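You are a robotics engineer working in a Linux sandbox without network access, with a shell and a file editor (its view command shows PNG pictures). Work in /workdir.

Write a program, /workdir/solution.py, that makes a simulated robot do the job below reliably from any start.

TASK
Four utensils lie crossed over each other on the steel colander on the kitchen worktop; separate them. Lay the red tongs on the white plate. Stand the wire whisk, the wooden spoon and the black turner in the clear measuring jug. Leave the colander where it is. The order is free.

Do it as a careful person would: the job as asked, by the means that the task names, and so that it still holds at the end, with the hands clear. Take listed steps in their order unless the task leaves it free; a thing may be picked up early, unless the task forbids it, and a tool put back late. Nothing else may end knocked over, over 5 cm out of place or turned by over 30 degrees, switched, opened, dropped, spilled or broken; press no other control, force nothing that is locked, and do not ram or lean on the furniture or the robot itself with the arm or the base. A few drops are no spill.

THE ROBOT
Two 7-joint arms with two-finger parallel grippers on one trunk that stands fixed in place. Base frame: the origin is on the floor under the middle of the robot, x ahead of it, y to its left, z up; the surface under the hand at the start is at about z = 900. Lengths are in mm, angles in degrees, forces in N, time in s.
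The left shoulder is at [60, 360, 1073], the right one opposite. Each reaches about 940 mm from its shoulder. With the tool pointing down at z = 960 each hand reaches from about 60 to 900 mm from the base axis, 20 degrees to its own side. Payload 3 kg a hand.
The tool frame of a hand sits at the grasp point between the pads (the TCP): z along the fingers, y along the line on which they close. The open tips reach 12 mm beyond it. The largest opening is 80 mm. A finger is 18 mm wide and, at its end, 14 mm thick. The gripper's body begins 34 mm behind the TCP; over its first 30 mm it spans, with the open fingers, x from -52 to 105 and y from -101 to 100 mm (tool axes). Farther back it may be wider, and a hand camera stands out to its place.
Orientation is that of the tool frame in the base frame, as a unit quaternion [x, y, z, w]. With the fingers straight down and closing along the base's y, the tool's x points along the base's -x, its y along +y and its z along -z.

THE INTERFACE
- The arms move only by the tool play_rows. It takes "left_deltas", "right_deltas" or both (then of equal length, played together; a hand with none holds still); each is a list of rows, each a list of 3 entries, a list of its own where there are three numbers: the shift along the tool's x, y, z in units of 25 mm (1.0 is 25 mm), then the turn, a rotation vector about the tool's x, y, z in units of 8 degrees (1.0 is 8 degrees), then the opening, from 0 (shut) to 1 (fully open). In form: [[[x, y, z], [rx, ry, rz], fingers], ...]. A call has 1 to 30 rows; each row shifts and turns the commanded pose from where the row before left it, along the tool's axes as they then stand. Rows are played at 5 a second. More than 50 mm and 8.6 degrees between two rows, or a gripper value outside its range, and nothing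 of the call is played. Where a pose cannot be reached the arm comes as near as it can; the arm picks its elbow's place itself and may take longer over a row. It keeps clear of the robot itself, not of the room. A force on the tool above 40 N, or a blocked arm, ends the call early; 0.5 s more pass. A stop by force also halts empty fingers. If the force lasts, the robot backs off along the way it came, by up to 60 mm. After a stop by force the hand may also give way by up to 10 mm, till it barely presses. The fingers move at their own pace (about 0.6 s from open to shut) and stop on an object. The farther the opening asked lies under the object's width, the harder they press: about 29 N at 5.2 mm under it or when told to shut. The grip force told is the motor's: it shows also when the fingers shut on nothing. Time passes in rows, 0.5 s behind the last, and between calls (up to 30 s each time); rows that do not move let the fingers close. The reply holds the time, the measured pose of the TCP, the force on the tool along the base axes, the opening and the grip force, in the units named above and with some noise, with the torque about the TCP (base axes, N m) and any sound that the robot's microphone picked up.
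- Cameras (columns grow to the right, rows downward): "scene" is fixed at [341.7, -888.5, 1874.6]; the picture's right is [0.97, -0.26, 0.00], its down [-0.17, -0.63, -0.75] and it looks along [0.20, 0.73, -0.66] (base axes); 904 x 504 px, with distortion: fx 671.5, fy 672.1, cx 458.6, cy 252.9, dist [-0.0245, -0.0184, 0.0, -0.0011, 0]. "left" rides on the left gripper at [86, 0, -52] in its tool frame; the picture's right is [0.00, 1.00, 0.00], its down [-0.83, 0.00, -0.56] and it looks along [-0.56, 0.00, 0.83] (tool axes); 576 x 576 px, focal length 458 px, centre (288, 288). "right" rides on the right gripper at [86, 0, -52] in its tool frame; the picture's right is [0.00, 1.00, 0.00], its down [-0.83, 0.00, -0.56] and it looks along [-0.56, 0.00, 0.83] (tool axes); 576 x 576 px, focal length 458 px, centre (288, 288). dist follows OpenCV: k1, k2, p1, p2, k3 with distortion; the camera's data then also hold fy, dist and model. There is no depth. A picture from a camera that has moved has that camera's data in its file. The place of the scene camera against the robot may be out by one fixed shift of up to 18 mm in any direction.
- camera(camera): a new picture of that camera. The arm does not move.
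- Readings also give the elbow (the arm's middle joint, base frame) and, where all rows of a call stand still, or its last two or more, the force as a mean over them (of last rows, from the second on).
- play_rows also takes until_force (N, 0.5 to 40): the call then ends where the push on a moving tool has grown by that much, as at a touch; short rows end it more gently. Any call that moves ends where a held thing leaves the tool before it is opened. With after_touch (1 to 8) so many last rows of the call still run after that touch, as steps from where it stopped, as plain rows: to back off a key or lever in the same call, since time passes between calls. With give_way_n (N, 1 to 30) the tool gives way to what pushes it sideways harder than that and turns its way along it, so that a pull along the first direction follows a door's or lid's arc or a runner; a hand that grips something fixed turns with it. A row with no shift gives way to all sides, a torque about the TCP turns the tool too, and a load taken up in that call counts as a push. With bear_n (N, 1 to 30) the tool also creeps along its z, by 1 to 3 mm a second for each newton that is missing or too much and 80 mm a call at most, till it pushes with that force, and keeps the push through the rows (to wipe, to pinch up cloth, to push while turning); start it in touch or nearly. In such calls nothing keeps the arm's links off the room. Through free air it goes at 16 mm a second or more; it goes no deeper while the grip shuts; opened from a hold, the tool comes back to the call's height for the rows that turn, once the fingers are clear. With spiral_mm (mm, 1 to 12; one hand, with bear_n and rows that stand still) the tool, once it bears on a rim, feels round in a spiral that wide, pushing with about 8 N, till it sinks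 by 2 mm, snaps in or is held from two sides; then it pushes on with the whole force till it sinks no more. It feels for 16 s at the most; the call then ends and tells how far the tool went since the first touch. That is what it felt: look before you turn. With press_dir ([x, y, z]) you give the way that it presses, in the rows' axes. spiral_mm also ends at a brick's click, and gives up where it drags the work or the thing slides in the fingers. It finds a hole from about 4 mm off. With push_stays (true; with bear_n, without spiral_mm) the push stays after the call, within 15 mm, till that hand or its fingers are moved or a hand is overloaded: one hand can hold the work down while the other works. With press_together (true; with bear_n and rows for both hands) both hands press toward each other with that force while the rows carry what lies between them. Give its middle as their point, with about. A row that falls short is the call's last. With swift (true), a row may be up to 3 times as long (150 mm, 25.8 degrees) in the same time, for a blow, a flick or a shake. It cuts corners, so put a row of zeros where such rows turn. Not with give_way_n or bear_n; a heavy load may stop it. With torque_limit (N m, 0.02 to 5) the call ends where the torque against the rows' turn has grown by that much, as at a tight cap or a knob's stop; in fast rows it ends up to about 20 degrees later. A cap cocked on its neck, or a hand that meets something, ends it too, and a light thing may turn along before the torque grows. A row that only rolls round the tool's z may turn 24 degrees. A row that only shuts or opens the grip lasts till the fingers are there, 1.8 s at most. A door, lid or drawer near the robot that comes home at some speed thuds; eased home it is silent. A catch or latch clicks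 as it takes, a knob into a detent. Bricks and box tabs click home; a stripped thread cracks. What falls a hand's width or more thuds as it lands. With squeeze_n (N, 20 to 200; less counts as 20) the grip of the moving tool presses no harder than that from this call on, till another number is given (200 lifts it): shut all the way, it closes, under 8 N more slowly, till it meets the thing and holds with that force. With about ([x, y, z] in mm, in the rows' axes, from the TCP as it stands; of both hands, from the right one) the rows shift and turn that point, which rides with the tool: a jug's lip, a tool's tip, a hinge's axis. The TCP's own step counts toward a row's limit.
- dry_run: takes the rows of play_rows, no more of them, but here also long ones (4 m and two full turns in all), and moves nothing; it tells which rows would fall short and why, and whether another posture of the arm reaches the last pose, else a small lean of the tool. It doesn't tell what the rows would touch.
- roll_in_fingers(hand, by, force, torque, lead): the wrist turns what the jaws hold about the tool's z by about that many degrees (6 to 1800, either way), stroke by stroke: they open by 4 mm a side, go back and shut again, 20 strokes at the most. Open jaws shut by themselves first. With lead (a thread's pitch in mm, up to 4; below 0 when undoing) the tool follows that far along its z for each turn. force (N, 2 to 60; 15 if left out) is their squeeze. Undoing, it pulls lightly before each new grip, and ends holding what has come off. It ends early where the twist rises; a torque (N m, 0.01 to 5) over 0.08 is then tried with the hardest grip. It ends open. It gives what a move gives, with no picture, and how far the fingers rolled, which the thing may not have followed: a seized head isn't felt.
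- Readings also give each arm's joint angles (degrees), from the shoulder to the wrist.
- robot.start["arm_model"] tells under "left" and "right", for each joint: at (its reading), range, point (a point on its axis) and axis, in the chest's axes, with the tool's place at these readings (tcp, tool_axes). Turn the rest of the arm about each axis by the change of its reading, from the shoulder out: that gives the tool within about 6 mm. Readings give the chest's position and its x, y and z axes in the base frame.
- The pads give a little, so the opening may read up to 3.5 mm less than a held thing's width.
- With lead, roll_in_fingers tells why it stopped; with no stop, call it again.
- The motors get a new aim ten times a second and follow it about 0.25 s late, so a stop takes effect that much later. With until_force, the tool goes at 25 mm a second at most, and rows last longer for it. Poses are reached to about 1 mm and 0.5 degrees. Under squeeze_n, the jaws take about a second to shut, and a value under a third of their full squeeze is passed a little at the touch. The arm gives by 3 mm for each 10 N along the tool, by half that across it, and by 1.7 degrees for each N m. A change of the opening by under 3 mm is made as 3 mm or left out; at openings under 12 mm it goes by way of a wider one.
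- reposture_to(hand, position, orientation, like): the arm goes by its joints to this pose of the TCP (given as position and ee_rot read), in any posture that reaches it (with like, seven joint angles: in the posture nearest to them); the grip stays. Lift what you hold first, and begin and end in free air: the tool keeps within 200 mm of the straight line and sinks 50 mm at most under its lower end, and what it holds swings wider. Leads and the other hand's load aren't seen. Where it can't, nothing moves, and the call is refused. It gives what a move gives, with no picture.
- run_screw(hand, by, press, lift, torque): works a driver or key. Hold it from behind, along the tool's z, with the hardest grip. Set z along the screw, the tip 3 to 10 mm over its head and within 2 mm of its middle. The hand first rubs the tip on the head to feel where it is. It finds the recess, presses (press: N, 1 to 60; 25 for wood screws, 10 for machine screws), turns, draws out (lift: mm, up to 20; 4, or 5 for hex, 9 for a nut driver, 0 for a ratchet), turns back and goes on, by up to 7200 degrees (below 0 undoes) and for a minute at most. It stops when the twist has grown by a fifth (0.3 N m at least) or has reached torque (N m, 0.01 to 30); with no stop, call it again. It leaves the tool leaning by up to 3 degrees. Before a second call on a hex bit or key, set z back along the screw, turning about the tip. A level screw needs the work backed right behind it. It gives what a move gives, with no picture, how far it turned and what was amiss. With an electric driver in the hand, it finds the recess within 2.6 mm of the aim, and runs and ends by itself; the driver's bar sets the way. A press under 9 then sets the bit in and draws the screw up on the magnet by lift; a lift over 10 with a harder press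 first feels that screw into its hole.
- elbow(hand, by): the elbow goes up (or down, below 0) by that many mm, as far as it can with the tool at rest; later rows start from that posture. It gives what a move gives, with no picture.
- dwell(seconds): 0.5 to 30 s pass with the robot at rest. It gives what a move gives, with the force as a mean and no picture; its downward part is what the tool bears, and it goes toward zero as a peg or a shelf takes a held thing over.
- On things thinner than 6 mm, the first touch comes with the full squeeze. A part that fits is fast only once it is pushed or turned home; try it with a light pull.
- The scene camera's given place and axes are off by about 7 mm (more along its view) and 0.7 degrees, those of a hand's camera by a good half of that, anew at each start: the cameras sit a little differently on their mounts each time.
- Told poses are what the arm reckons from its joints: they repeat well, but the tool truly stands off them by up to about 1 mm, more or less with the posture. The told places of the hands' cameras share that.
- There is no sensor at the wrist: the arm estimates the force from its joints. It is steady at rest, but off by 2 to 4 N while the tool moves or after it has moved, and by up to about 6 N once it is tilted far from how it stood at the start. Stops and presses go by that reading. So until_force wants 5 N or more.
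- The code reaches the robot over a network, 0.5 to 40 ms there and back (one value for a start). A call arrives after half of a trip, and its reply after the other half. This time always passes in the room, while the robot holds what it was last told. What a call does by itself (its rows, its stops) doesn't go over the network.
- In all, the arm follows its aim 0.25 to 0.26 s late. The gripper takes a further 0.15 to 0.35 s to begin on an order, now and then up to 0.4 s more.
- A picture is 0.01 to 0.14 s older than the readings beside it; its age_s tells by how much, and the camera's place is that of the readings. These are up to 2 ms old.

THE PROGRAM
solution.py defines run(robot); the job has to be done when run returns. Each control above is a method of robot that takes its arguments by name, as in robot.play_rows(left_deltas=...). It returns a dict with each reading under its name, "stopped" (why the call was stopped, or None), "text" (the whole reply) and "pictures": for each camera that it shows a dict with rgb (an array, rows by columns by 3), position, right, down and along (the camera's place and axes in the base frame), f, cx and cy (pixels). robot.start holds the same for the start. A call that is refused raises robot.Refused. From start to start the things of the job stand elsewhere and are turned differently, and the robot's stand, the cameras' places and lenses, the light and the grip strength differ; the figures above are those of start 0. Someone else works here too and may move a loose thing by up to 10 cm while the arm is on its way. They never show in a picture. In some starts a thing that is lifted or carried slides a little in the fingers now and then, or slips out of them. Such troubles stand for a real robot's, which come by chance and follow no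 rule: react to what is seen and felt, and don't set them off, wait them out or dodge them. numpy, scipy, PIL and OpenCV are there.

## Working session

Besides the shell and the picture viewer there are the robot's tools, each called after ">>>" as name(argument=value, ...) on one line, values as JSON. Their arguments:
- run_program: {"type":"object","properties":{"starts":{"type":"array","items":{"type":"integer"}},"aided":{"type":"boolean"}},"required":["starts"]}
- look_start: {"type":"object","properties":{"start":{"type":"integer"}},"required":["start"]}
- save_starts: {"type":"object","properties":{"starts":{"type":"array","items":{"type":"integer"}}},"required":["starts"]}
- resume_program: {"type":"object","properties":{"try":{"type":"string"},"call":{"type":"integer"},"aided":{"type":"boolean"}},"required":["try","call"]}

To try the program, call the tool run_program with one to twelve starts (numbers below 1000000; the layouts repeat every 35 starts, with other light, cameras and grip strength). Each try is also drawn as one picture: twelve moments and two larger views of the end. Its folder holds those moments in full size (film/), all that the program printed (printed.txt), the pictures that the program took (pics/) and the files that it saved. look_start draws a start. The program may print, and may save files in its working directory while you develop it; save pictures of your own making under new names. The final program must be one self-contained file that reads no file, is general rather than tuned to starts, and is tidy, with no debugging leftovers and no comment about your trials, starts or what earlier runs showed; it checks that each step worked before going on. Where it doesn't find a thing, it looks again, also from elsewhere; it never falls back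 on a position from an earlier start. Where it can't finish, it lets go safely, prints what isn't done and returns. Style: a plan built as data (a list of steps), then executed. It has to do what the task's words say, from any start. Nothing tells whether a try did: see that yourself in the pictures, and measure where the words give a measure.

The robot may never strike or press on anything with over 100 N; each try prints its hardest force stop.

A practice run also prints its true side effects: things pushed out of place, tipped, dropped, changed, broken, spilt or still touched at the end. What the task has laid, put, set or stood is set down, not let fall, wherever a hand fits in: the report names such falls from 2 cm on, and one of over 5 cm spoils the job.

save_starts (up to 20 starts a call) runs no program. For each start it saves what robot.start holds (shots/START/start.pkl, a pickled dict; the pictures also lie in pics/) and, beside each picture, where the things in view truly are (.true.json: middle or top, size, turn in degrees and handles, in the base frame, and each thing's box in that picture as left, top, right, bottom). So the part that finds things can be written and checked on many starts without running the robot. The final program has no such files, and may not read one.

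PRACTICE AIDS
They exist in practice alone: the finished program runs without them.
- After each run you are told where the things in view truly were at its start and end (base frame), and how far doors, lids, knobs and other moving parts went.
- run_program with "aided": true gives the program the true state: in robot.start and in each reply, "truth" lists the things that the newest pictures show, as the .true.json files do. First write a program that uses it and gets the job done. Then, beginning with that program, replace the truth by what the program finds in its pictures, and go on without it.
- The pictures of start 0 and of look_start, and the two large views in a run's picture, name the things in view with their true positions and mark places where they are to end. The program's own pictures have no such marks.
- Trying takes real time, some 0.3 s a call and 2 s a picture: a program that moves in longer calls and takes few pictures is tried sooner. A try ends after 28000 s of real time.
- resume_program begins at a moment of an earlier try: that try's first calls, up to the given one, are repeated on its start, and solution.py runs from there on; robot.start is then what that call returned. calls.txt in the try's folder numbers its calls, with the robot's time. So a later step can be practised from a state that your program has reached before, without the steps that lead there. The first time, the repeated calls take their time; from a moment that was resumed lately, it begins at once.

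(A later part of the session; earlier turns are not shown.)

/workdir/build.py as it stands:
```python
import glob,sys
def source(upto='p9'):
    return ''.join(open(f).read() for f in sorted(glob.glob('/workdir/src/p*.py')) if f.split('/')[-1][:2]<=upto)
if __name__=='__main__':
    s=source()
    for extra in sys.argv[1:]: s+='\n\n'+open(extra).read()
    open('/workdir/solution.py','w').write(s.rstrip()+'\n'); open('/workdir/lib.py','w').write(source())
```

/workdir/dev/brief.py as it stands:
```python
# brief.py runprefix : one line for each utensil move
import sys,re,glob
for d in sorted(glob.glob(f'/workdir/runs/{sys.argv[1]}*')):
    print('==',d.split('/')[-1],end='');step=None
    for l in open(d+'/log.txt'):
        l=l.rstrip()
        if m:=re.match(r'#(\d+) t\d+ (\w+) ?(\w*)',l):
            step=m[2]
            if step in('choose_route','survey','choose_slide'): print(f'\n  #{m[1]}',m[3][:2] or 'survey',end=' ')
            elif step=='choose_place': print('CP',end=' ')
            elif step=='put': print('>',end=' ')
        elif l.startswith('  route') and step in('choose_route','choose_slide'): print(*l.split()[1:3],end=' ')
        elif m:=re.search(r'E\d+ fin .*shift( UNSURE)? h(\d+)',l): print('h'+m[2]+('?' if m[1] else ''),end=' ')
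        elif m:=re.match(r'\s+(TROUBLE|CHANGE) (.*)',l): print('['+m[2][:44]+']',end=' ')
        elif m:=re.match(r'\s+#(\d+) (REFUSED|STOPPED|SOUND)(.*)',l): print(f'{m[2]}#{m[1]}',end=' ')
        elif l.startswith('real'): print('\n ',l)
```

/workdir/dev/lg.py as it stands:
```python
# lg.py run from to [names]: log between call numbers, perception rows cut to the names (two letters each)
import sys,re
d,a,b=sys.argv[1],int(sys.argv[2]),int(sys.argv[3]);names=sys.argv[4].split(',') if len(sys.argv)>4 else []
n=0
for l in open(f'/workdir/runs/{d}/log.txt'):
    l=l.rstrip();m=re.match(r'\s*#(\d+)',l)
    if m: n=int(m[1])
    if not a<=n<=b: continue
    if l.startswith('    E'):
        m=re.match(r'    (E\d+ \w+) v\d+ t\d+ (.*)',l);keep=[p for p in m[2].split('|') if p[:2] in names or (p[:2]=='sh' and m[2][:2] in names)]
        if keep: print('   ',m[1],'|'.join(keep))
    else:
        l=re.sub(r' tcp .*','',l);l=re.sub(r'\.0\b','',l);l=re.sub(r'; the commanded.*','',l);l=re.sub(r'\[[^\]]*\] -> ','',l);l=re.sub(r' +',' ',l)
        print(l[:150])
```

>>> run_program(starts=[65,100,135,64,99,170], aided=true)

```text
start 65: the program ran to its end; ended at 216 s after 105 calls; force stops 0; side effects: whisk is still touched; picture: runs/015_start65/film.png
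truly, at the start (base frame, mm): tongs middle [846.0, -135.0, 1048.0], turned -83.0 degrees; dinner plate middle [680.0, 145.0, 912.0], turned -90.0 degrees; whisk middle [959.0, -123.0, 1043.0], turned -74.0 degrees; measuring jug middle [624.0, -265.0, 972.0], turned -90.0 degrees; wooden spoon middle [878.0, -186.0, 1032.0], turned 7.0 degrees; turner middle [868.0, -98.0, 1032.0], turned 6.0 degrees; colander middle [872.0, -137.0, 962.0], turned 7.0 degrees; microwave timer dial middle [794.0, -188.0, 1500.0], turned to 0.0 degrees (shut 0.0, open 300.0); microwave door middle [822.0, 36.0, 1542.0], turned to 0.0 degrees (shut 0.0, open 100.0)
truly, at the end (base frame, mm): tongs middle [684.0, 133.0, 939.0], turned -60.0 degrees; dinner plate middle [680.0, 145.0, 912.0], turned -90.0 degrees; whisk middle [854.0, -140.0, 1162.0], turned -86.0 degrees; measuring jug middle [624.0, -265.0, 972.0], turned -90.0 degrees; wooden spoon middle [842.0, -211.0, 1031.0], turned 7.0 degrees; turner middle [869.0, -97.0, 1032.0], turned 6.0 degrees; colander middle [872.0, -137.0, 962.0], turned 7.0 degrees; microwave door middle [822.0, 36.0, 1542.0], turned to 0.0 degrees (shut 0.0, open 100.0); microwave timer dial middle [794.0, -188.0, 1500.0], turned to 0.0 degrees (shut 0.0, open 300.0); top kitchen drawer middle [745.0, -15.0, 774.0], slid to 0.0 (shut 0.0, open 410.0)
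truly, parts that move: microwave timer dial turns from 0 (shut) to 300 (open) degrees: 0 at the start, 0 to 0 on the way, 0 at the end; microwave door turns from 0 (shut) to 100 (open) degrees: 0 at the start, 0 to 0 on the way, 0 at the end; front left hob knob turns from 0 (shut) to 240 (open) degrees: 0 at the start, 0 to 0 on the way, 0 at the end; back left hob knob turns from 0 (shut) to 240 (open) degrees: 0 at the start, 0 to 0 on the way, 0 at the end; oven function knob turns from 0 (shut) to 120 (open) degrees: 0 at the start, 0 to 0 on the way, 0 at the end; oven temperature knob turns from 0 (shut) to 250 (open) degrees: 0 at the start, 0 to 0 on the way, 0 at the end; top kitchen drawer slides from 0 (shut) to 410 (open) mm: 0 at the start, 0 to 0 on the way, 0 at the end; middle kitchen drawer slides from 0 (shut) to 410 (open) mm: 0 at the start, 0 to 0 on the way, 0 at the end
Planning anew: the whisk is hard to reach.
whisk lifted

start 100: the program ran to its end; ended at 218 s after 107 calls; force stops 0; side effects: whisk is still touched; picture: runs/015_start100/film.png
truly, at the start (base frame, mm): tongs middle [846.0, -135.0, 1048.0], turned -83.0 degrees; dinner plate middle [680.0, 145.0, 912.0], turned -90.0 degrees; whisk middle [959.0, -123.0, 1043.0], turned -74.0 degrees; measuring jug middle [624.0, -265.0, 972.0], turned -90.0 degrees; wooden spoon middle [878.0, -186.0, 1032.0], turned 7.0 degrees; turner middle [868.0, -98.0, 1032.0], turned 6.0 degrees; colander middle [872.0, -137.0, 962.0], turned 7.0 degrees
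truly, at the end (base frame, mm): tongs middle [686.0, 134.0, 939.0], turned -60.0 degrees; dinner plate middle [680.0, 145.0, 912.0], turned -90.0 degrees; whisk middle [933.0, -128.0, 1163.0], turned -88.0 degrees; measuring jug middle [624.0, -265.0, 972.0], turned -90.0 degrees; wooden spoon middle [843.0, -211.0, 1031.0], turned 7.0 degrees; turner middle [869.0, -98.0, 1032.0], turned 6.0 degrees; colander middle [872.0, -137.0, 962.0], turned 7.0 degrees
truly, parts that move: front left hob knob turns from 0 (shut) to 240 (open) degrees: 0 at the start, 0 to 0 on the way, 0 at the end; back left hob knob turns from 0 (shut) to 240 (open) degrees: 0 at the start, 0 to 0 on the way, 0 at the end; oven function knob turns from 0 (shut) to 120 (open) degrees: 0 at the start, 0 to 0 on the way, 0 at the end; top kitchen drawer slides from 0 (shut) to 410 (open) mm: 0 at the start, 0 to 0 on the way, 0 at the end; middle kitchen drawer slides from 0 (shut) to 410 (open) mm: 0 at the start, 0 to 0 on the way, 0 at the end
Planning anew: the whisk is hard to reach.
whisk lifted

start 135: the program ran to its end; ended at 221 s after 112 calls; force stops 0; side effects: whisk is still touched; picture: runs/015_start135/film.png
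truly, at the start (base frame, mm): tongs middle [846.0, -135.0, 1048.0], turned -83.0 degrees; dinner plate middle [680.0, 145.0, 912.0], turned -90.0 degrees; whisk middle [959.0, -123.0, 1043.0], turned -74.0 degrees; measuring jug middle [624.0, -265.0, 972.0], turned -90.0 degrees; wooden spoon middle [878.0, -186.0, 1032.0], turned 7.0 degrees; turner middle [868.0, -98.0, 1032.0], turned 6.0 degrees; colander middle [872.0, -137.0, 962.0], turned 7.0 degrees; microwave timer dial middle [794.0, -189.0, 1500.0], turned to 0.0 degrees (shut 0.0, open 300.0); microwave power dial middle [794.0, -189.0, 1590.0], turned to 180.0 degrees (shut 0.0, open 180.0)
truly, at the end (base frame, mm): tongs middle [685.0, 133.0, 939.0], turned -60.0 degrees; dinner plate middle [680.0, 145.0, 912.0], turned -90.0 degrees; whisk middle [932.0, -125.0, 1166.0], turned -86.0 degrees; measuring jug middle [624.0, -265.0, 972.0], turned -90.0 degrees; wooden spoon middle [844.0, -209.0, 1032.0], turned 6.0 degrees; turner middle [868.0, -98.0, 1032.0], turned 6.0 degrees; colander middle [872.0, -137.0, 962.0], turned 7.0 degrees; microwave door middle [822.0, 36.0, 1542.0], turned to 0.0 degrees (shut 0.0, open 100.0); microwave turntable middle [968.0, 27.0, 1459.0], turned to 0.0 degrees (shut 0.0, open 90.0); microwave timer dial middle [794.0, -189.0, 1500.0], turned to 0.0 degrees (shut 0.0, open 300.0); microwave power dial middle [794.0, -189.0, 1590.0], turned to 180.0 degrees (shut 0.0, open 180.0)
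truly, parts that move: microwave timer dial turns from 0 (shut) to 300 (open) degrees: 0 at the start, 0 to 0 on the way, 0 at the end; microwave power dial turns from 0 (shut) to 180 (open) degrees: 180 at the start, 180 to 180 on the way, 180 at the end; front left hob knob turns from 0 (shut) to 240 (open) degrees: 0 at the start, 0 to 0 on the way, 0 at the end; back left hob knob turns from 0 (shut) to 240 (open) degrees: 0 at the start, 0 to 0 on the way, 0 at the end; oven function knob turns from 0 (shut) to 120 (open) degrees: 0 at the start, 0 to 0 on the way, 0 at the end; oven temperature knob turns from 0 (shut) to 250 (open) degrees: 0 at the start, 0 to 0 on the way, 0 at the end; microwave door turns from 0 (shut) to 100 (open) degrees: 0 at the start, 0 to 0 on the way, 0 at the end; top kitchen drawer slides from 0 (shut) to 410 (open) mm: 0 at the start, 0 to 0 on the way, 0 at the end
Planning anew: the whisk is hard to reach.
whisk lifted

start 64: the program ran to its end; ended at 232 s after 112 calls; force stops 0; side effects: whisk is still touched; picture: runs/015_start64/film.png
truly, at the start (base frame, mm): tongs middle [871.0, -135.0, 1048.0], turned -82.0 degrees; dinner plate middle [597.0, 173.0, 912.0], turned 71.0 degrees; whisk middle [984.0, -120.0, 1044.0], turned -71.0 degrees; measuring jug middle [597.0, -63.0, 972.0], turned 2.0 degrees; wooden spoon middle [904.0, -185.0, 1032.0], turned 8.0 degrees; turner middle [892.0, -97.0, 1032.0], turned 8.0 degrees; colander middle [897.0, -136.0, 962.0], turned 8.0 degrees; microwave timer dial middle [744.0, -189.0, 1500.0], turned to 0.0 degrees (shut 0.0, open 300.0); microwave door middle [772.0, 36.0, 1542.0], turned to 0.0 degrees (shut 0.0, open 100.0)
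truly, at the end (base frame, mm): tongs middle [610.0, 184.0, 936.0], turned -19.0 degrees; dinner plate middle [597.0, 173.0, 912.0], turned 71.0 degrees; whisk middle [946.0, -122.0, 1103.0], turned -91.0 degrees; measuring jug middle [597.0, -63.0, 972.0], turned 2.0 degrees; wooden spoon middle [872.0, -206.0, 1032.0], turned 8.0 degrees; turner middle [892.0, -97.0, 1032.0], turned 8.0 degrees; colander middle [897.0, -136.0, 962.0], turned 8.0 degrees; microwave door middle [772.0, 36.0, 1542.0], turned to 0.0 degrees (shut 0.0, open 100.0); microwave timer dial middle [744.0, -189.0, 1500.0], turned to 0.0 degrees (shut 0.0, open 300.0)
truly, parts that move: microwave timer dial turns from 0 (shut) to 300 (open) degrees: 0 at the start, 0 to 0 on the way, 0 at the end; microwave door turns from 0 (shut) to 100 (open) degrees: 0 at the start, 0 to 0 on the way, 0 at the end; top kitchen drawer slides from 0 (shut) to 410 (open) mm: 0 at the start, 0 to 0 on the way, 0 at the end; middle kitchen drawer slides from 0 (shut) to 410 (open) mm: 0 at the start, 0 to 0 on the way, 0 at the end; hood light switch turns from -7 (shut) to 7 (open) degrees: 7 at the start, 7 to 7 on the way, 7 at the end
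Planning anew: the whisk is hard to reach.
whisk lifted

start 99: the program ran to its end; ended at 236 s after 120 calls; force stops 0; side effects: whisk is still touched; picture: runs/015_start99/film.png
truly, at the start (base frame, mm): tongs middle [871.0, -135.0, 1048.0], turned -82.0 degrees; dinner plate middle [597.0, 173.0, 912.0], turned 71.0 degrees; whisk middle [984.0, -120.0, 1044.0], turned -71.0 degrees; measuring jug middle [597.0, -62.0, 972.0], turned 2.0 degrees; wooden spoon middle [904.0, -185.0, 1032.0], turned 8.0 degrees; turner middle [892.0, -97.0, 1032.0], turned 8.0 degrees; colander middle [897.0, -136.0, 962.0], turned 8.0 degrees; microwave timer dial middle [744.0, -188.0, 1500.0], turned to 0.0 degrees (shut 0.0, open 300.0); microwave door middle [772.0, 36.0, 1542.0], turned to 0.0 degrees (shut 0.0, open 100.0)
truly, at the end (base frame, mm): tongs middle [615.0, 181.0, 939.0], turned -30.0 degrees; dinner plate middle [597.0, 173.0, 912.0], turned 71.0 degrees; whisk middle [877.0, -142.0, 1166.0], turned -87.0 degrees; measuring jug middle [597.0, -62.0, 972.0], turned 2.0 degrees; wooden spoon middle [873.0, -201.0, 1032.0], turned 8.0 degrees; turner middle [892.0, -97.0, 1032.0], turned 8.0 degrees; colander middle [897.0, -136.0, 962.0], turned 8.0 degrees; microwave door middle [772.0, 36.0, 1542.0], turned to 0.0 degrees (shut 0.0, open 100.0); microwave timer dial middle [744.0, -188.0, 1500.0], turned to 0.0 degrees (shut 0.0, open 300.0)
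truly, parts that move: microwave timer dial turns from 0 (shut) to 300 (open) degrees: 0 at the start, 0 to 0 on the way, 0 at the end; microwave door turns from 0 (shut) to 100 (open) degrees: 0 at the start, 0 to 0 on the way, 0 at the end; top kitchen drawer slides from 0 (shut) to 410 (open) mm: 0 at the start, 0 to 0 on the way, 0 at the end; middle kitchen drawer slides from 0 (shut) to 410 (open) mm: 0 at the start, 0 to 0 on the way, 0 at the end; hood light switch turns from -7 (shut) to 7 (open) degrees: 7 at the start, 7 to 7 on the way, 7 at the end
Planning anew: the whisk is hard to reach.
whisk lifted

start 170: the program ran to its end; ended at 221 s after 113 calls; force stops 0; side effects: whisk is still touched; picture: runs/015_start170/film.png
truly, at the start (base frame, mm): tongs middle [846.0, -135.0, 1048.0], turned -83.0 degrees; dinner plate middle [680.0, 145.0, 912.0], turned -90.0 degrees; whisk middle [959.0, -123.0, 1043.0], turned -74.0 degrees; measuring jug middle [624.0, -265.0, 972.0], turned -90.0 degrees; wooden spoon middle [878.0, -186.0, 1032.0], turned 7.0 degrees; turner middle [868.0, -98.0, 1032.0], turned 6.0 degrees; colander middle [872.0, -137.0, 962.0], turned 7.0 degrees; microwave timer dial middle [794.0, -188.0, 1500.0], turned to 0.0 degrees (shut 0.0, open 300.0)
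truly, at the end (base frame, mm): tongs middle [699.0, 147.0, 939.0], turned -49.0 degrees; dinner plate middle [680.0, 145.0, 912.0], turned -90.0 degrees; whisk middle [852.0, -139.0, 1164.0], turned -87.0 degrees; measuring jug middle [624.0, -265.0, 972.0], turned -90.0 degrees; wooden spoon middle [843.0, -210.0, 1031.0], turned 7.0 degrees; turner middle [868.0, -98.0, 1032.0], turned 6.0 degrees; colander middle [872.0, -137.0, 962.0], turned 7.0 degrees; microwave door middle [822.0, 36.0, 1542.0], turned to 0.0 degrees (shut 0.0, open 100.0); microwave timer dial middle [794.0, -188.0, 1500.0], turned to 0.0 degrees (shut 0.0, open 300.0); microwave turntable middle [968.0, 28.0, 1459.0], turned to 0.0 degrees (shut 0.0, open 90.0); top kitchen drawer middle [745.0, -15.0, 774.0], slid to 0.0 (shut 0.0, open 410.0)
truly, parts that move: microwave timer dial turns from 0 (shut) to 300 (open) degrees: 0 at the start, 0 to 0 on the way, 0 at the end; front left hob knob turns from 0 (shut) to 240 (open) degrees: 0 at the start, 0 to 0 on the way, 0 at the end; back left hob knob turns from 0 (shut) to 240 (open) degrees: 0 at the start, 0 to 0 on the way, 0 at the end; oven function knob turns from 0 (shut) to 120 (open) degrees: 0 at the start, 0 to 0 on the way, 0 at the end; microwave door turns from 0 (shut) to 100 (open) degrees: 0 at the start, 0 to 0 on the way, 0 at the end; top kitchen drawer slides from 0 (shut) to 410 (open) mm: 0 at the start, 0 to 0 on the way, 0 at the end; middle kitchen drawer slides from 0 (shut) to 410 (open) mm: 0 at the start, 0 to 0 on the way, 0 at the end; microwave turntable turns from 0 (shut) to 90 (open) degrees: 0 at the start, 0 to 0 on the way, 0 at the end
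Planning anew: the whisk is hard to reach.
whisk lifted
```

```bash
cd /workdir && python3 dev/brief.py 015 | grep -v "survey $\|real\| to " | cut -c1-120; grep -h "moved whisk" runs/015_start{65,64,99}/log.txt | cut -c1-130; python3 build.py dev/spy.py
```

```text
== 015_start100
  #53 sp r181p30r0:0.3 colander 
  #88 wh r164p-10r50:1.0 spare h3 
== 015_start135
  #56 sp r181p30r0:0.3 colander 
  #93 wh r175p0r50:1.9 spare h1 
== 015_start170
  #58 sp r181p30r0:0.2 colander 
  #95 wh r175p0r40:1.9 spare h5 
== 015_start64
  #57 sp r161p30r10:0.2 colander 
  #91 wh r241p-20r40:5.4 jug h4 
== 015_start65
  #54 sp r181p30r0:0.3 colander 
  #89 wh r175p0r40:1.8 spare h3 
== 015_start99
  #59 sp r161p30r10:0.3 colander 
  #95 wh r165p-10r50:3.6 spare h3 
  #70 t140 play_rows moved whisk [959.0, -123.0, 1043.0] -> [961.0, -120.0, 1049.0] z [971.0, 1127.0] yaw -72.0 tcp [ 598.   85. 1
  #71 t143 play_rows moved whisk [961.0, -120.0, 1049.0] -> [941.0, -120.0, 1048.0] z [971.0, 1125.0] yaw -88.0 tcp [ 598.   85. 1
  #72 t144 play_rows moved whisk [941.0, -120.0, 1048.0] -> [940.0, -119.0, 1044.0] z [974.0, 1114.0] yaw -87.0 tcp [ 598.   85. 1
  #73 t145 play_rows moved whisk [940.0, -119.0, 1044.0] -> [939.0, -119.0, 1041.0] z [975.0, 1108.0] yaw -87.0 tcp [ 598.   85. 1
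  #71 t151 play_rows moved whisk [984.0, -120.0, 1044.0] -> [984.0, -119.0, 1050.0] z [972.0, 1127.0] yaw -71.0 tcp [ 554.  105. 1
  #72 t154 play_rows moved whisk [984.0, -119.0, 1050.0] -> [964.0, -118.0, 1048.0] z [971.0, 1125.0] yaw -87.0 tcp [ 554.  105. 1
  #73 t155 play_rows moved whisk [964.0, -118.0, 1048.0] -> [960.0, -119.0, 1043.0] z [976.0, 1111.0] yaw -90.0 tcp [ 554.  105. 1
  #74 t148 play_rows moved whisk [984.0, -120.0, 1044.0] -> [983.0, -119.0, 1050.0] z [972.0, 1128.0] yaw -71.0 tcp [ 547.  106. 1
  #75 t151 play_rows moved whisk [983.0, -119.0, 1050.0] -> [964.0, -118.0, 1049.0] z [971.0, 1127.0] yaw -88.0 tcp [ 547.  106. 1
  #76 t152 play_rows moved whisk [964.0, -118.0, 1049.0] -> [964.0, -119.0, 1044.0] z [975.0, 1114.0] yaw -87.0 tcp [ 547.  106. 1
```

>>> run_program(starts=[56,58,59,60,61,66,67,74], aided=true)

```text
start 56: the program ran to its end; ended at 510 s after 256 calls; force stops 0; side effects: none; picture: runs/016_start56/film.png
truly, at the start (base frame, mm): tongs middle [793.0, 106.0, 1048.0], turned -175.0 degrees; dinner plate middle [530.0, 295.0, 912.0], turned -90.0 degrees; whisk middle [802.0, -8.0, 1044.0], turned -164.0 degrees; measuring jug middle [558.0, -119.0, 972.0], turned -170.0 degrees; wooden spoon middle [742.0, 76.0, 1032.0], turned -85.0 degrees; turner middle [830.0, 83.0, 1032.0], turned -85.0 degrees; colander middle [791.0, 80.0, 962.0], turned -85.0 degrees; microwave timer dial middle [644.0, -38.0, 1500.0], turned to 0.0 degrees (shut 0.0, open 300.0); microwave door middle [672.0, 186.0, 1542.0], turned to 0.0 degrees (shut 0.0, open 100.0); hood fan slider middle [675.0, -480.0, 1390.0], slid to 0.0 (shut 0.0, open 60.0)
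truly, at the end (base frame, mm): tongs middle [544.0, 303.0, 936.0], turned -30.0 degrees; dinner plate middle [530.0, 295.0, 912.0], turned -90.0 degrees; whisk middle [608.0, -169.0, 1031.0], turned -127.0 degrees; measuring jug middle [589.0, -128.0, 972.0], turned 165.0 degrees; wooden spoon middle [635.0, -109.0, 1030.0], turned 29.0 degrees; turner middle [636.0, -91.0, 1044.0], turned 29.0 degrees; colander middle [791.0, 80.0, 962.0], turned -85.0 degrees; microwave timer dial middle [644.0, -38.0, 1500.0], turned to 0.0 degrees (shut 0.0, open 300.0); microwave door middle [672.0, 186.0, 1542.0], turned to 0.0 degrees (shut 0.0, open 100.0); hood fan slider middle [675.0, -480.0, 1390.0], slid to 0.0 (shut 0.0, open 60.0); top kitchen drawer middle [595.0, 135.0, 774.0], slid to 0.0 (shut 0.0, open 410.0)
truly, parts that move: microwave timer dial turns from 0 (shut) to 300 (open) degrees: 0 at the start, 0 to 0 on the way, 0 at the end; microwave door turns from 0 (shut) to 100 (open) degrees: 0 at the start, 0 to 0 on the way, 0 at the end; hood fan slider slides from 0 (shut) to 60 (open) mm: 0 at the start, 0 to 0 on the way, 0 at the end; front left hob knob turns from 0 (shut) to 240 (open) degrees: 0 at the start, 0 to 0 on the way, 0 at the end; top kitchen drawer slides from 0 (shut) to 410 (open) mm: 0 at the start, 0 to 0 on the way, 0 at the end; middle kitchen drawer slides from 0 (shut) to 410 (open) mm: 0 at the start, 0 to 0 on the way, 0 at the end; hood light switch turns from -7 (shut) to 7 (open) degrees: 7 at the start, 7 to 7 on the way, 7 at the end; microwave turntable turns from 0 (shut) to 90 (open) degrees: 0 at the start, 0 to 0 on the way, 0 at the end
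All four utensils are in place.

start 58: the program ran to its end; ended at 443 s after 226 calls; force stops 0; side effects: none; picture: runs/016_start58/film.png
truly, at the start (base frame, mm): tongs middle [735.0, -35.0, 1048.0], turned -90.0 degrees; dinner plate middle [668.0, 220.0, 912.0], turned -9.0 degrees; whisk middle [849.0, -37.0, 1044.0], turned -79.0 degrees; measuring jug middle [624.0, -215.0, 972.0], turned -90.0 degrees; wooden spoon middle [760.0, -89.0, 1032.0], turned 0.0 degrees; turner middle [761.0, 0.0, 1032.0], turned 0.0 degrees; colander middle [760.0, -40.0, 962.0], turned 0.0 degrees; hood light switch middle [825.0, -330.0, 1395.0], turned to 7.0 degrees (shut -7.0, open 7.0)
truly, at the end (base frame, mm): tongs middle [664.0, 199.0, 939.0], turned -150.0 degrees; dinner plate middle [668.0, 220.0, 912.0], turned -9.0 degrees; whisk middle [624.0, -234.0, 1028.0], turned -88.0 degrees; measuring jug middle [624.0, -214.0, 972.0], turned -90.0 degrees; wooden spoon middle [627.0, -156.0, 1029.0], turned 69.0 degrees; turner middle [587.0, -237.0, 1048.0], turned -104.0 degrees; colander middle [760.0, -40.0, 962.0], turned 0.0 degrees; hood light switch middle [825.0, -330.0, 1395.0], turned to 7.0 degrees (shut -7.0, open 7.0)
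truly, parts that move: hood light switch turns from -7 (shut) to 7 (open) degrees: 7 at the start, 7 to 7 on the way, 7 at the end; front left hob knob turns from 0 (shut) to 240 (open) degrees: 0 at the start, 0 to 0 on the way, 0 at the end; back left hob knob turns from 0 (shut) to 240 (open) degrees: 0 at the start, 0 to 0 on the way, 0 at the end; oven function knob turns from 0 (shut) to 120 (open) degrees: 0 at the start, 0 to 0 on the way, 0 at the end; top kitchen drawer slides from 0 (shut) to 410 (open) mm: 0 at the start, 0 to 0 on the way, 0 at the end; fridge door turns from 0 (shut) to 82 (open) degrees: 0 at the start, 0 to 0 on the way, 0 at the end; middle kitchen drawer slides from 0 (shut) to 410 (open) mm: 0 at the start, 0 to 0 on the way, 0 at the end; microwave door turns from 0 (shut) to 100 (open) degrees: 0 at the start, 0 to 0 on the way, 0 at the end
All four utensils are in place.

start 59: the program ran to its end; ended at 417 s after 220 calls; force stops 0; side effects: none; picture: runs/016_start59/film.png
truly, at the start (base frame, mm): tongs middle [833.0, -146.0, 1048.0], turned 169.0 degrees; dinner plate middle [717.0, 167.0, 912.0], turned -85.0 degrees; whisk middle [808.0, -258.0, 1044.0], turned 180.0 degrees; measuring jug middle [607.0, -266.0, 972.0], turned -173.0 degrees; wooden spoon middle [774.0, -160.0, 1032.0], turned -101.0 degrees; turner middle [862.0, -179.0, 1032.0], turned -102.0 degrees; colander middle [823.0, -170.0, 962.0], turned -101.0 degrees; microwave timer dial middle [794.0, -189.0, 1500.0], turned to 0.0 degrees (shut 0.0, open 300.0); microwave door middle [822.0, 36.0, 1542.0], turned to 0.0 degrees (shut 0.0, open 100.0)
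truly, at the end (base frame, mm): tongs middle [711.0, 150.0, 939.0], turned -160.0 degrees; dinner plate middle [717.0, 167.0, 912.0], turned -85.0 degrees; whisk middle [616.0, -289.0, 1035.0], turned -117.0 degrees; measuring jug middle [606.0, -266.0, 972.0], turned -173.0 degrees; wooden spoon middle [646.0, -234.0, 1030.0], turned 39.0 degrees; turner middle [643.0, -215.0, 1045.0], turned 39.0 degrees; colander middle [823.0, -170.0, 962.0], turned -101.0 degrees; microwave door middle [822.0, 36.0, 1542.0], turned to 0.0 degrees (shut 0.0, open 100.0); microwave timer dial middle [794.0, -189.0, 1500.0], turned to 0.0 degrees (shut 0.0, open 300.0)
truly, parts that move: microwave timer dial turns from 0 (shut) to 300 (open) degrees: 0 at the start, 0 to 0 on the way, 0 at the end; microwave door turns from 0 (shut) to 100 (open) degrees: 0 at the start, 0 to 0 on the way, 0 at the end; front left hob knob turns from 0 (shut) to 240 (open) degrees: 0 at the start, 0 to 0 on the way, 0 at the end; back left hob knob turns from 0 (shut) to 240 (open) degrees: 0 at the start, 0 to 0 on the way, 0 at the end; oven function knob turns from 0 (shut) to 120 (open) degrees: 0 at the start, 0 to 0 on the way, 0 at the end; top kitchen drawer slides from 0 (shut) to 410 (open) mm: 0 at the start, 0 to 0 on the way, 0 at the end; middle kitchen drawer slides from 0 (shut) to 410 (open) mm: 0 at the start, 0 to 0 on the way, 0 at the end; hood light switch turns from -7 (shut) to 7 (open) degrees: 7 at the start, 7 to 7 on the way, 7 at the end
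All four utensils are in place.

start 60: the program ran to its end; ended at 498 s after 263 calls; force stops 0; side effects: none; picture: runs/016_start60/film.png
truly, at the start (base frame, mm): tongs middle [932.0, -187.0, 1048.0], turned 75.0 degrees; dinner plate middle [630.0, 145.0, 912.0], turned -90.0 degrees; whisk middle [823.0, -155.0, 1043.0], turned 84.0 degrees; measuring jug middle [574.0, -265.0, 972.0], turned -90.0 degrees; wooden spoon middle [922.0, -128.0, 1032.0], turned 164.0 degrees; turner middle [898.0, -213.0, 1032.0], turned 164.0 degrees; colander middle [909.0, -175.0, 962.0], turned 164.0 degrees; microwave timer dial middle [744.0, -189.0, 1500.0], turned to 0.0 degrees (shut 0.0, open 300.0); microwave door middle [772.0, 36.0, 1542.0], turned to 0.0 degrees (shut 0.0, open 100.0); microwave power dial middle [744.0, -189.0, 1590.0], turned to 180.0 degrees (shut 0.0, open 180.0)
truly, at the end (base frame, mm): tongs middle [623.0, 150.0, 936.0], turned 130.0 degrees; dinner plate middle [629.0, 145.0, 912.0], turned -90.0 degrees; whisk middle [567.0, -278.0, 1030.0], turned -134.0 degrees; measuring jug middle [574.0, -265.0, 972.0], turned -90.0 degrees; wooden spoon middle [611.0, -228.0, 1033.0], turned 58.0 degrees; turner middle [576.0, -188.0, 1034.0], turned 75.0 degrees; colander middle [909.0, -175.0, 962.0], turned 164.0 degrees; microwave door middle [772.0, 36.0, 1542.0], turned to 0.0 degrees (shut 0.0, open 100.0); microwave timer dial middle [744.0, -189.0, 1500.0], turned to 0.0 degrees (shut 0.0, open 300.0); microwave power dial middle [744.0, -189.0, 1590.0], turned to 180.0 degrees (shut 0.0, open 180.0)
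truly, parts that move: microwave timer dial turns from 0 (shut) to 300 (open) degrees: 0 at the start, 0 to 0 on the way, 0 at the end; microwave door turns from 0 (shut) to 100 (open) degrees: 0 at the start, 0 to 0 on the way, 0 at the end; microwave power dial turns from 0 (shut) to 180 (open) degrees: 180 at the start, 180 to 180 on the way, 180 at the end; front left hob knob turns from 0 (shut) to 240 (open) degrees: 0 at the start, 0 to 0 on the way, 0 at the end; top kitchen drawer slides from 0 (shut) to 410 (open) mm: 0 at the start, 0 to 0 on the way, 0 at the end; back left hob knob turns from 0 (shut) to 240 (open) degrees: 0 at the start, 0 to 0 on the way, 0 at the end; middle kitchen drawer slides from 0 (shut) to 410 (open) mm: 0 at the start, 0 to 0 on the way, 0 at the end; hood light switch turns from -7 (shut) to 7 (open) degrees: 7 at the start, 7 to 7 on the way, 7 at the end
All four utensils are in place.

start 61: the program ran to its end; ended at 398 s after 214 calls; force stops 0; side effects: none; picture: runs/016_start61/film.png
truly, at the start (base frame, mm): tongs middle [735.0, -135.0, 1048.0], turned -90.0 degrees; dinner plate middle [680.0, 95.0, 912.0], turned -90.0 degrees; whisk middle [849.0, -137.0, 1044.0], turned -79.0 degrees; measuring jug middle [612.0, -331.0, 972.0], turned -2.0 degrees; wooden spoon middle [760.0, -189.0, 1032.0], turned 0.0 degrees; turner middle [761.0, -100.0, 1032.0], turned 0.0 degrees; colander middle [760.0, -140.0, 962.0], turned 0.0 degrees; hood light switch middle [825.0, -430.0, 1395.0], turned to 7.0 degrees (shut -7.0, open 7.0); fridge door middle [513.0, 585.0, 1317.0], turned to 0.0 degrees (shut 0.0, open 82.0)
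truly, at the end (base frame, mm): tongs middle [683.0, 77.0, 939.0], turned -130.0 degrees; dinner plate middle [680.0, 95.0, 912.0], turned -90.0 degrees; whisk middle [578.0, -352.0, 1030.0], turned -110.0 degrees; measuring jug middle [612.0, -332.0, 972.0], turned -2.0 degrees; wooden spoon middle [606.0, -374.0, 1033.0], turned -109.0 degrees; turner middle [610.0, -276.0, 1043.0], turned 54.0 degrees; colander middle [760.0, -140.0, 962.0], turned 0.0 degrees; hood light switch middle [825.0, -430.0, 1395.0], turned to 7.0 degrees (shut -7.0, open 7.0)
truly, parts that move: hood light switch turns from -7 (shut) to 7 (open) degrees: 7 at the start, 7 to 7 on the way, 7 at the end; fridge door turns from 0 (shut) to 82 (open) degrees: 0 at the start, 0 to 0 on the way, 0 at the end; front left hob knob turns from 0 (shut) to 240 (open) degrees: 0 at the start, 0 to 0 on the way, 0 at the end; back left hob knob turns from 0 (shut) to 240 (open) degrees: 0 at the start, 0 to 0 on the way, 0 at the end; oven function knob turns from 0 (shut) to 120 (open) degrees: 0 at the start, 0 to 0 on the way, 0 at the end; top kitchen drawer slides from 0 (shut) to 410 (open) mm: 0 at the start, 0 to 0 on the way, 0 at the end; middle kitchen drawer slides from 0 (shut) to 410 (open) mm: 0 at the start, 0 to 0 on the way, 0 at the end; microwave door turns from 0 (shut) to 100 (open) degrees: 0 at the start, 0 to 0 on the way, 0 at the end
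All four utensils are in place.

start 66: the program ran to its end; ended at 539 s after 260 calls; force stops 0; side effects: none; picture: runs/016_start66/film.png
truly, at the start (base frame, mm): tongs middle [735.0, -85.0, 1048.0], turned -90.0 degrees; dinner plate middle [707.0, 159.0, 912.0], turned 178.0 degrees; whisk middle [849.0, -87.0, 1044.0], turned -79.0 degrees; measuring jug middle [624.0, -265.0, 972.0], turned -90.0 degrees; wooden spoon middle [760.0, -140.0, 1032.0], turned 0.0 degrees; turner middle [761.0, -51.0, 1032.0], turned 0.0 degrees; colander middle [760.0, -90.0, 962.0], turned 0.0 degrees
truly, at the end (base frame, mm): tongs middle [705.0, 143.0, 939.0], turned -140.0 degrees; dinner plate middle [707.0, 159.0, 912.0], turned 178.0 degrees; whisk middle [645.0, -266.0, 1032.0], turned -41.0 degrees; measuring jug middle [618.0, -266.0, 972.0], turned -85.0 degrees; wooden spoon middle [634.0, -286.0, 1029.0], turned -57.0 degrees; turner middle [581.0, -206.0, 1042.0], turned 107.0 degrees; colander middle [760.0, -90.0, 962.0], turned 0.0 degrees; front left hob knob middle [523.0, -385.0, 815.0], turned to 0.0 degrees (shut 0.0, open 240.0); back left hob knob middle [523.0, -440.0, 815.0], turned to 0.0 degrees (shut 0.0, open 240.0); oven function knob middle [522.0, -508.0, 818.0], turned to 0.0 degrees (shut 0.0, open 120.0); hood fan slider middle [825.0, -630.0, 1390.0], slid to 0.0 (shut 0.0, open 60.0); oven temperature knob middle [522.0, -638.0, 818.0], turned to 0.0 degrees (shut 0.0, open 250.0)
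truly, parts that move: front left hob knob turns from 0 (shut) to 240 (open) degrees: 0 at the start, 0 to 0 on the way, 0 at the end; back left hob knob turns from 0 (shut) to 240 (open) degrees: 0 at the start, 0 to 0 on the way, 0 at the end; oven function knob turns from 0 (shut) to 120 (open) degrees: 0 at the start, 0 to 0 on the way, 0 at the end; top kitchen drawer slides from 0 (shut) to 410 (open) mm: 0 at the start, 0 to 0 on the way, 0 at the end; fridge door turns from 0 (shut) to 82 (open) degrees: 0 at the start, 0 to 0 on the way, 0 at the end; middle kitchen drawer slides from 0 (shut) to 410 (open) mm: 0 at the start, 0 to 0 on the way, 0 at the end; hood light switch turns from -7 (shut) to 7 (open) degrees: 7 at the start, 7 to 7 on the way, 7 at the end; microwave door turns from 0 (shut) to 100 (open) degrees: 0 at the start, 0 to 0 on the way, 0 at the end
Trouble in put: the jug is no longer where it was.
All four utensils are in place.

start 67: the program ran to its end; ended at 516 s after 242 calls; force stops 0; side effects: none; picture: runs/016_start67/film.png
truly, at the start (base frame, mm): tongs middle [735.0, -35.0, 1048.0], turned -90.0 degrees; dinner plate middle [680.0, 195.0, 912.0], turned -90.0 degrees; whisk middle [849.0, -37.0, 1044.0], turned -79.0 degrees; measuring jug middle [688.0, -231.0, 972.0], turned 177.0 degrees; wooden spoon middle [760.0, -89.0, 1032.0], turned 0.0 degrees; turner middle [761.0, 0.0, 1032.0], turned 0.0 degrees; colander middle [760.0, -40.0, 962.0], turned 0.0 degrees; microwave timer dial middle [794.0, -138.0, 1500.0], turned to 0.0 degrees (shut 0.0, open 300.0); microwave door middle [822.0, 86.0, 1542.0], turned to 0.0 degrees (shut 0.0, open 100.0)
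truly, at the end (base frame, mm): tongs middle [695.0, 205.0, 939.0], turned -20.0 degrees; dinner plate middle [680.0, 195.0, 912.0], turned -90.0 degrees; whisk middle [711.0, -264.0, 1028.0], turned -65.0 degrees; measuring jug middle [689.0, -232.0, 972.0], turned 175.0 degrees; wooden spoon middle [754.0, -243.0, 1037.0], turned -49.0 degrees; turner middle [659.0, -197.0, 1041.0], turned 124.0 degrees; colander middle [760.0, -40.0, 962.0], turned 0.0 degrees; hood light switch middle [825.0, -330.0, 1395.0], turned to 7.0 degrees (shut -7.0, open 7.0); hood fan slider middle [825.0, -580.0, 1390.0], slid to 0.0 (shut 0.0, open 60.0); microwave door middle [822.0, 86.0, 1542.0], turned to 0.0 degrees (shut 0.0, open 100.0); front left hob knob middle [523.0, -335.0, 815.0], turned to 0.0 degrees (shut 0.0, open 240.0); microwave timer dial middle [794.0, -138.0, 1500.0], turned to 0.0 degrees (shut 0.0, open 300.0); back left hob knob middle [523.0, -390.0, 815.0], turned to 0.0 degrees (shut 0.0, open 240.0); oven function knob middle [522.0, -458.0, 818.0], turned to 0.0 degrees (shut 0.0, open 120.0)
truly, parts that move: microwave timer dial turns from 0 (shut) to 300 (open) degrees: 0 at the start, 0 to 0 on the way, 0 at the end; microwave door turns from 0 (shut) to 100 (open) degrees: 0 at the start, 0 to 0 on the way, 0 at the end; front left hob knob turns from 0 (shut) to 240 (open) degrees: 0 at the start, 0 to 0 on the way, 0 at the end; back left hob knob turns from 0 (shut) to 240 (open) degrees: 0 at the start, 0 to 0 on the way, 0 at the end; oven function knob turns from 0 (shut) to 120 (open) degrees: 0 at the start, 0 to 0 on the way, 0 at the end; top kitchen drawer slides from 0 (shut) to 410 (open) mm: 0 at the start, 0 to 0 on the way, 0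 at the end; middle kitchen drawer slides from 0 (shut) to 410 (open) mm: 0 at the start, 0 to 0 on the way, 0 at the end; microwave turntable turns from 0 (shut) to 90 (open) degrees: 0 at the start, 0 to 0 on the way, 0 at the end
All four utensils are in place.

start 74: the program ran to its end; ended at 948 s after 360 calls; force stops 0; side effects: none; picture: runs/016_start74/film.png
truly, at the start (base frame, mm): tongs middle [916.0, -67.0, 1048.0], turned 90.0 degrees; dinner plate middle [672.0, 216.0, 912.0], turned -10.0 degrees; whisk middle [802.0, -64.0, 1044.0], turned 101.0 degrees; measuring jug middle [614.0, -198.0, 972.0], turned -36.0 degrees; wooden spoon middle [891.0, -13.0, 1032.0], turned 180.0 degrees; turner middle [890.0, -102.0, 1032.0], turned 179.0 degrees; colander middle [891.0, -62.0, 962.0], turned 180.0 degrees; hood light switch middle [825.0, -330.0, 1395.0], turned to 7.0 degrees (shut -7.0, open 7.0)
truly, at the end (base frame, mm): tongs middle [676.0, 233.0, 939.0], turned 19.0 degrees; dinner plate middle [672.0, 216.0, 912.0], turned -10.0 degrees; whisk middle [601.0, -224.0, 1034.0], turned -116.0 degrees; measuring jug middle [600.0, -202.0, 972.0], turned -40.0 degrees; wooden spoon middle [599.0, -155.0, 1030.0], turned 72.0 degrees; turner middle [543.0, -226.0, 1042.0], turned -164.0 degrees; colander middle [891.0, -62.0, 962.0], turned 180.0 degrees; hood light switch middle [825.0, -330.0, 1395.0], turned to 7.0 degrees (shut -7.0, open 7.0); front left hob knob middle [523.0, -335.0, 815.0], turned to 0.0 degrees (shut 0.0, open 240.0); back left hob knob middle [523.0, -390.0, 815.0], turned to 0.0 degrees (shut 0.0, open 240.0); oven function knob middle [522.0, -458.0, 818.0], turned to 0.0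 degrees (shut 0.0, open 120.0)
truly, parts that move: hood light switch turns from -7 (shut) to 7 (open) degrees: 7 at the start, 7 to 7 on the way, 7 at the end; front left hob knob turns from 0 (shut) to 240 (open) degrees: 0 at the start, 0 to 0 on the way, 0 at the end; back left hob knob turns from 0 (shut) to 240 (open) degrees: 0 at the start, 0 to 0 on the way, 0 at the end; top kitchen drawer slides from 0 (shut) to 410 (open) mm: 0 at the start, 0 to 0 on the way, 0 at the end; oven function knob turns from 0 (shut) to 120 (open) degrees: 0 at the start, 0 to 0 on the way, 0 at the end; oven temperature knob turns from 0 (shut) to 250 (open) degrees: 0 at the start, 0 to 0 on the way, 0 at the end; back right hob knob turns from 0 (shut) to 240 (open) degrees: 0 at the start, 0 to 0 on the way, 0 at the end; front right hob knob turns from 0 (shut) to 240 (open) degrees: 0 at the start, 0 to 0 on the way, 0 at the end
Planning anew: the tongs is hard to reach.
Trouble in choose_route: the whisk is not in sight.
Planning anew: the whisk was laid down for a new grasp.
All four utensils are in place.
```

```bash
cd /workdir && python3 dev/brief.py 016 | grep -v "#0 survey" | cut -c1-150; python3 dev/lg.py 016_start74 0 125 wh,to | head -70
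```

```text
== 016_start56
  #14 to l155p-30r0:0.3 plate h16 > h16 h17 
  #65 wh r240p0r-40:2.4 jug h13? h1? h1? h0? h1 > CP h2? h1? CP h1 h1 h2 
  #151 sp l181p-20r10:0.2 jug h2 > h1 h1 h2 
  #201 tu l181p-10r20:1.1 jug h2 > h3 h2 h2 
  real 2103 cpu 301
== 016_start58
  #12 to r155p-10r0:0.1 plate h16 > h16 h15 
  #60 wh r250p0r30:2.5 jug h26? h10? h6? h3 > CP h2? h2? h2 h2 
  #123 sp r181p0r20:0.2 jug h1 > h2 h2 h2 
  #175 tu l181p10r0:0.3 jug h3 > h3 h4 h6 
  real 1743 cpu 244
== 016_start59
  #11 to r155p-20r0:0.2 plate h16 > h15 h14 
  #56 wh r203p-20r0:1.5 jug h6? h1? h1 > CP h2 h2 h2 
  #112 sp r201p-20r0:0.3 jug h3 > h5 h5 h5 
  #169 tu r201p-40r0:0.7 jug REFUSED#171 h3 > h3 h2 h3 
  real 1627 cpu 227
== 016_start60
  #21 to r74p20r-20:2.6 plate h15 > h15 h14 
  #74 wh l240p0r-40:2.4 jug h3? h3? h0 > CP REFUSED#112 h1 h1 h1? h2 
  #146 sp r201p-30r-10:0.5 jug h4 > h3 h3 h3 
  #207 tu r181p-10r-20:1.3 jug h1 > h1 h2 h2 
  real 2005 cpu 289
== 016_start61
  #12 to r155p0r0:0.1 plate h15 > h15 h15 
  #55 wh r229p20r20:2.1 jug h0 > h2 h2 h2 
  #104 sp r181p-10r20:0.6 jug h6 > h1 h2 h2 
  #157 tu r181p10r0:0.1 jug h3 > h2 h3 h2 
  real 1671 cpu 231
== 016_start66
  #10 to r155p-10r0:0.1 plate h16 > h17 h17 
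  #54 wh r215p-10r30:1.8 jug h7? h7? h12? h2? > CP h1 h3 h2 
  #111 sp r201p0r10:1.3 jug h1 > h2? h3? [the jug is no longer where it was] CP > h2 CP h1 h2 h4 
  #192 survey 
  #205 tu r181p10r0:0.1 jug h4 > h2 h3 h3 
  real 2302 cpu 339
== 016_start67
  #13 to l155p0r0:0.1 plate h18 > h17 h15 
  #55 wh r215p10r30:1.4 jug h12? h3? h3 > CP h2? h2? CP h2 h0 h19? h2 
  #136 sp r201p0r10:1.2 jug h1 > h2 h3 h4 
  #192 tu r181p10r0:0.2 jug h4 > h2 h3 h4 
  real 2153 cpu 313
== 016_start74
  #18 to [the tongs is hard to reach] 
  #18 tu r161p-30r0:1.2 colander 
  #40 survey 
  #76 to r75p30r0:1.5 plate h15 > h16 h16 
  #123 wh [the whisk is not in sight] r75p30r0:1.5 plate 
  #123 survey 
  #152 sp r201p-30r0:0.4 jug h2 > h2 h2 h70? h2 
  #207 tu r181p-10r0:0.2 jug h2 > h5 CP h3 h4 h7 
  #267 wh r98p0r0:0.2 spare h3 > h3 h4 [the whisk was laid down for a new grasp] 
  #311 wh r190p-10r0:0.6 jug h3 > h4 h4 h4 
  real 5486 cpu 1003
#0 t0 survey
    E3 upd to e5,5 q27/4.6>-2/4.5|wh e7,20 q44/6.2>17/6.2
    E4 adj to e7,3 m6 q|wh e6,20 m5 q
#18 t30 choose_route tongs
 CHANGE the tongs is hard to reach
#18 t30 choose_slide turner
 route r161p-30r0:1.2 colander 10.1 cpu 3 [40 15 0]
#18 t30 approach turner
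    E5 fol to e4,1 m5 q56/1.8|wh e6,21 q61/1.2
#29 t78 grip turner
#32 t86 slide turner
 #33 t87 play_rows moved tongs [917, -67, 1052] z [1024, 1081] yaw 90
 #33 t87 inhand turner [87. -0. 57. -5. 0. 6.] w 8.7
 #34 t90 play_rows moved tongs [886, -75, 1054] z [1025, 1082] yaw 76
 #34 t90 play_rows moved whisk [782, -83, 1048] z [988, 1108] yaw 85
 #34 t90 play_rows moved spoon [891, -17, 1032] z [1022, 1042] yaw 177
 #35 t91 play_rows moved tongs [886, -76, 1050] z [1026, 1073] yaw 76
 #35 t91 play_rows moved whisk [782, -83, 1045] z [981, 1110] yaw 85
 #36 t93 play_rows moved tongs [881, -86, 1048] z [1029, 1067] yaw 75
 #36 t93 play_rows moved whisk [722, -229, 991] z [880, 1101] yaw 120
 #36 t93 play_rows moved spoon [889, -25, 1032] z [1018, 1046] yaw 174
 #36 t93 play_rows moved turner [834, -132, 1027] z [993, 1061] yaw -175
    E6 fol to e1,2 m78 q-24/1.7>64/1.8|wh! e189,226 q1/1.3>10/1.5
#40 t95 survey
    E8 upd to e2,2 q62/3.8>6/3.7|wh! NONE q-1/3.2>11/2.9>20/3.3>5/2.2>7/1.4>11/2.3>19/3.4>16/3.3
    E9 adj to e2,3 q|wh! NONE q
    E10 upd wh! NONE q17/4.6>5/3.5>14/2.3>16/3.3>18/4.7>16/4.1
    E11 upd wh! NONE q2/4.3>6/4.3>11/4.1>17/5.1>19/5.2>15/4.6
    E12 upd wh! NONE q1/4.7>-1/3.9>9/2.6>22/5.7>20/5.8>7/5.5
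    E13 upd wh! NONE q1/6.2>4/4.5>8/3.0>19/6.9>20/7.1>20/6.2
    E14 upd wh! NONE q1/6.8>3/4.7>13/4.6>5/5.3>19/7.3>18/6.8
    E15 upd wh! NONE q2/7.3>4/5.0>13/5.0>4/6.2>9/6.9>6/7.2
#76 t310 choose_route tongs
 route r75p30r0:1.5 plate 1.2 cpu 3 [ 0. 0. 70.]
#76 t310 approach tongs
    E16 fol to e2,6 q60/1.3
#86 t362 grip tongs
 #89 t370 play_rows moved tongs [897, -91, 1047] z [1030, 1065] yaw 68
 #89 t370 play_rows moved whisk [721, -228, 988] z [880, 1097] yaw 120
 #89 t370 play_rows moved spoon [897, -28, 1032] z [1018, 1046] yaw 174
#89 t370 lift tongs
 #90 t372 inhand tongs [-38. -12. 25. -65. -1. 42.] w 14.1
    E17 fin to e3,35 q33/0.9|shift h15 [ 2. -0. -1.  3.  2.  0.]
 width 14.1 of 25.75
#94 t373 put tongs
    E19 fin to e7,36 q34/1.2|shift h16 [-3. -4.  2.  2.  5.  9.]
    E21 fin to e9,38 q28/1.2|shift h16 [-0.  1. -0.  1. -2.  1.]
 #114 t432 play_rows moved tongs [676, 233, 939] z [924, 954] yaw 19
    E23 fol to e5,6 m5 q50/1.7
#118 t434 inspect tongs
    E24 fol to e4,6 q46/2.4
#123 t441 choose_route whisk
 TROUBLE the whisk is not in sight
 route r75p30r0:1.5 plate 1.2 cpu 0 [ 0. 0. 70.]
#123 t441 survey
    E26 upd to e4,6 q45/3.0>1/2.7|wh? NONE q28/2.8>14/1.4>9/3.8>12/2.1>25/2.8>23/2.8
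    E27 adj to e4,6 q|wh? NONE q
    E28 upd wh? NONE q21/3.6>14/2.2>10/5.1>10/5.1>21/3.6>-1/3.7
    E29 upd wh? NONE q18/3.6>5/2.8>9/6.5>9/6.5>20/3.7>-3/4.9
    E30 upd wh? NONE q19/3.8>6/3.4>10/7.1>10/7.0>20/3.0>8/6.2
    E31 upd wh e17,173 q21/4.4>9/3.7>10/7.1>32/4.4>13/3.6>26/3.9
```

```bash
cd /workdir && python3 dev/ev.py 400 016_start74:6:whisk 016_start74:26:whisk; python3 dev/lg.py 016_start74 140 270 wh | grep -v "inhand\|^#.*\(grip\|lift\|put\)" | cut -c1-120 | head -40
```

```text
#152 t592 choose_route spoon
 route r201p-30r0:0.4 jug 2.6 cpu 5 [ 8. 29. 160.]
#152 t592 approach spoon
    E32 fol wh e17,173 q30/0.9>31/1.1
 #169 t650 play_rows moved turner [834, -135, 1027] z [992, 1062] yaw -179
    E34 fol wh e29,177 m13 q26/1.4>22/1.5
 width 9.9 of 12
    E36 fol wh e28,177 q23/1.2>23/1.3
    E38 fol wh e29,177 q24/1.3>26/1.4
    E41 fol wh? e29,177 q15/2.3>10/2.4
 #198 t703 play_rows moved whisk [725, -248, 925] z [883, 968] yaw 121
 #198 t703 play_rows moved spoon [611, -152, 1030] z [901, 1158] yaw 75
 #198 t703 play_rows moved turner [816, -162, 1019] z [964, 1073] yaw 176
 #199 t705 play_rows moved turner [808, -175, 1011] z [935, 1087] yaw -177
    E42 fol wh! e72,125 q6/1.5>12/1.8
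#202 t705 inspect spoon
    E43 fol wh e7,21 m111 q1/2.1>33/1.8
#207 t714 choose_route turner
 route r181p-10r0:0.2 jug 4.9 cpu 3 [-19. -11. 160.]
#207 t714 approach turner
    E44 fol wh e7,22 q29/0.8>27/0.8
 #222 t745 play_rows moved jug [602, -200, 972] z [900, 1045] yaw -38
 #222 t745 play_rows moved spoon [602, -154, 1030] z [901, 1158] yaw 74
 #223 t747 play_rows moved jug [599, -202, 972] z [900, 1045] yaw -40
    E46 fol wh e5,19 m4 q49/1.5
 width 8.4 of 9.5
    E48 fol wh e6,17 q42/0.8
#238 t770 choose_place turner
 route r181p-10r0:0.2 jug 4 cpu 2 [-12. -3. 160.]
    E50 fol wh e6,18 q43/0.8
    E52 fol wh e6,18 q42/0.8
    E54 fol wh e6,19 q44/0.9
 #258 t801 play_rows moved spoon [599, -155, 1030] z [901, 1159] yaw 72
 #258 t801 play_rows moved turner [543, -226, 1042] z [900, 1184] yaw -164
    E55 fol wh e7,19 q43/0.8
#262 t802 inspect turner
    E56 fol wh e6,18 q55/1.7
#267 t811 choose_route whisk
 route r98p0r0:0.2 spare spot 1.2 cpu 2 [ 0. 0. 70.]
#267 t811 approach whisk
```

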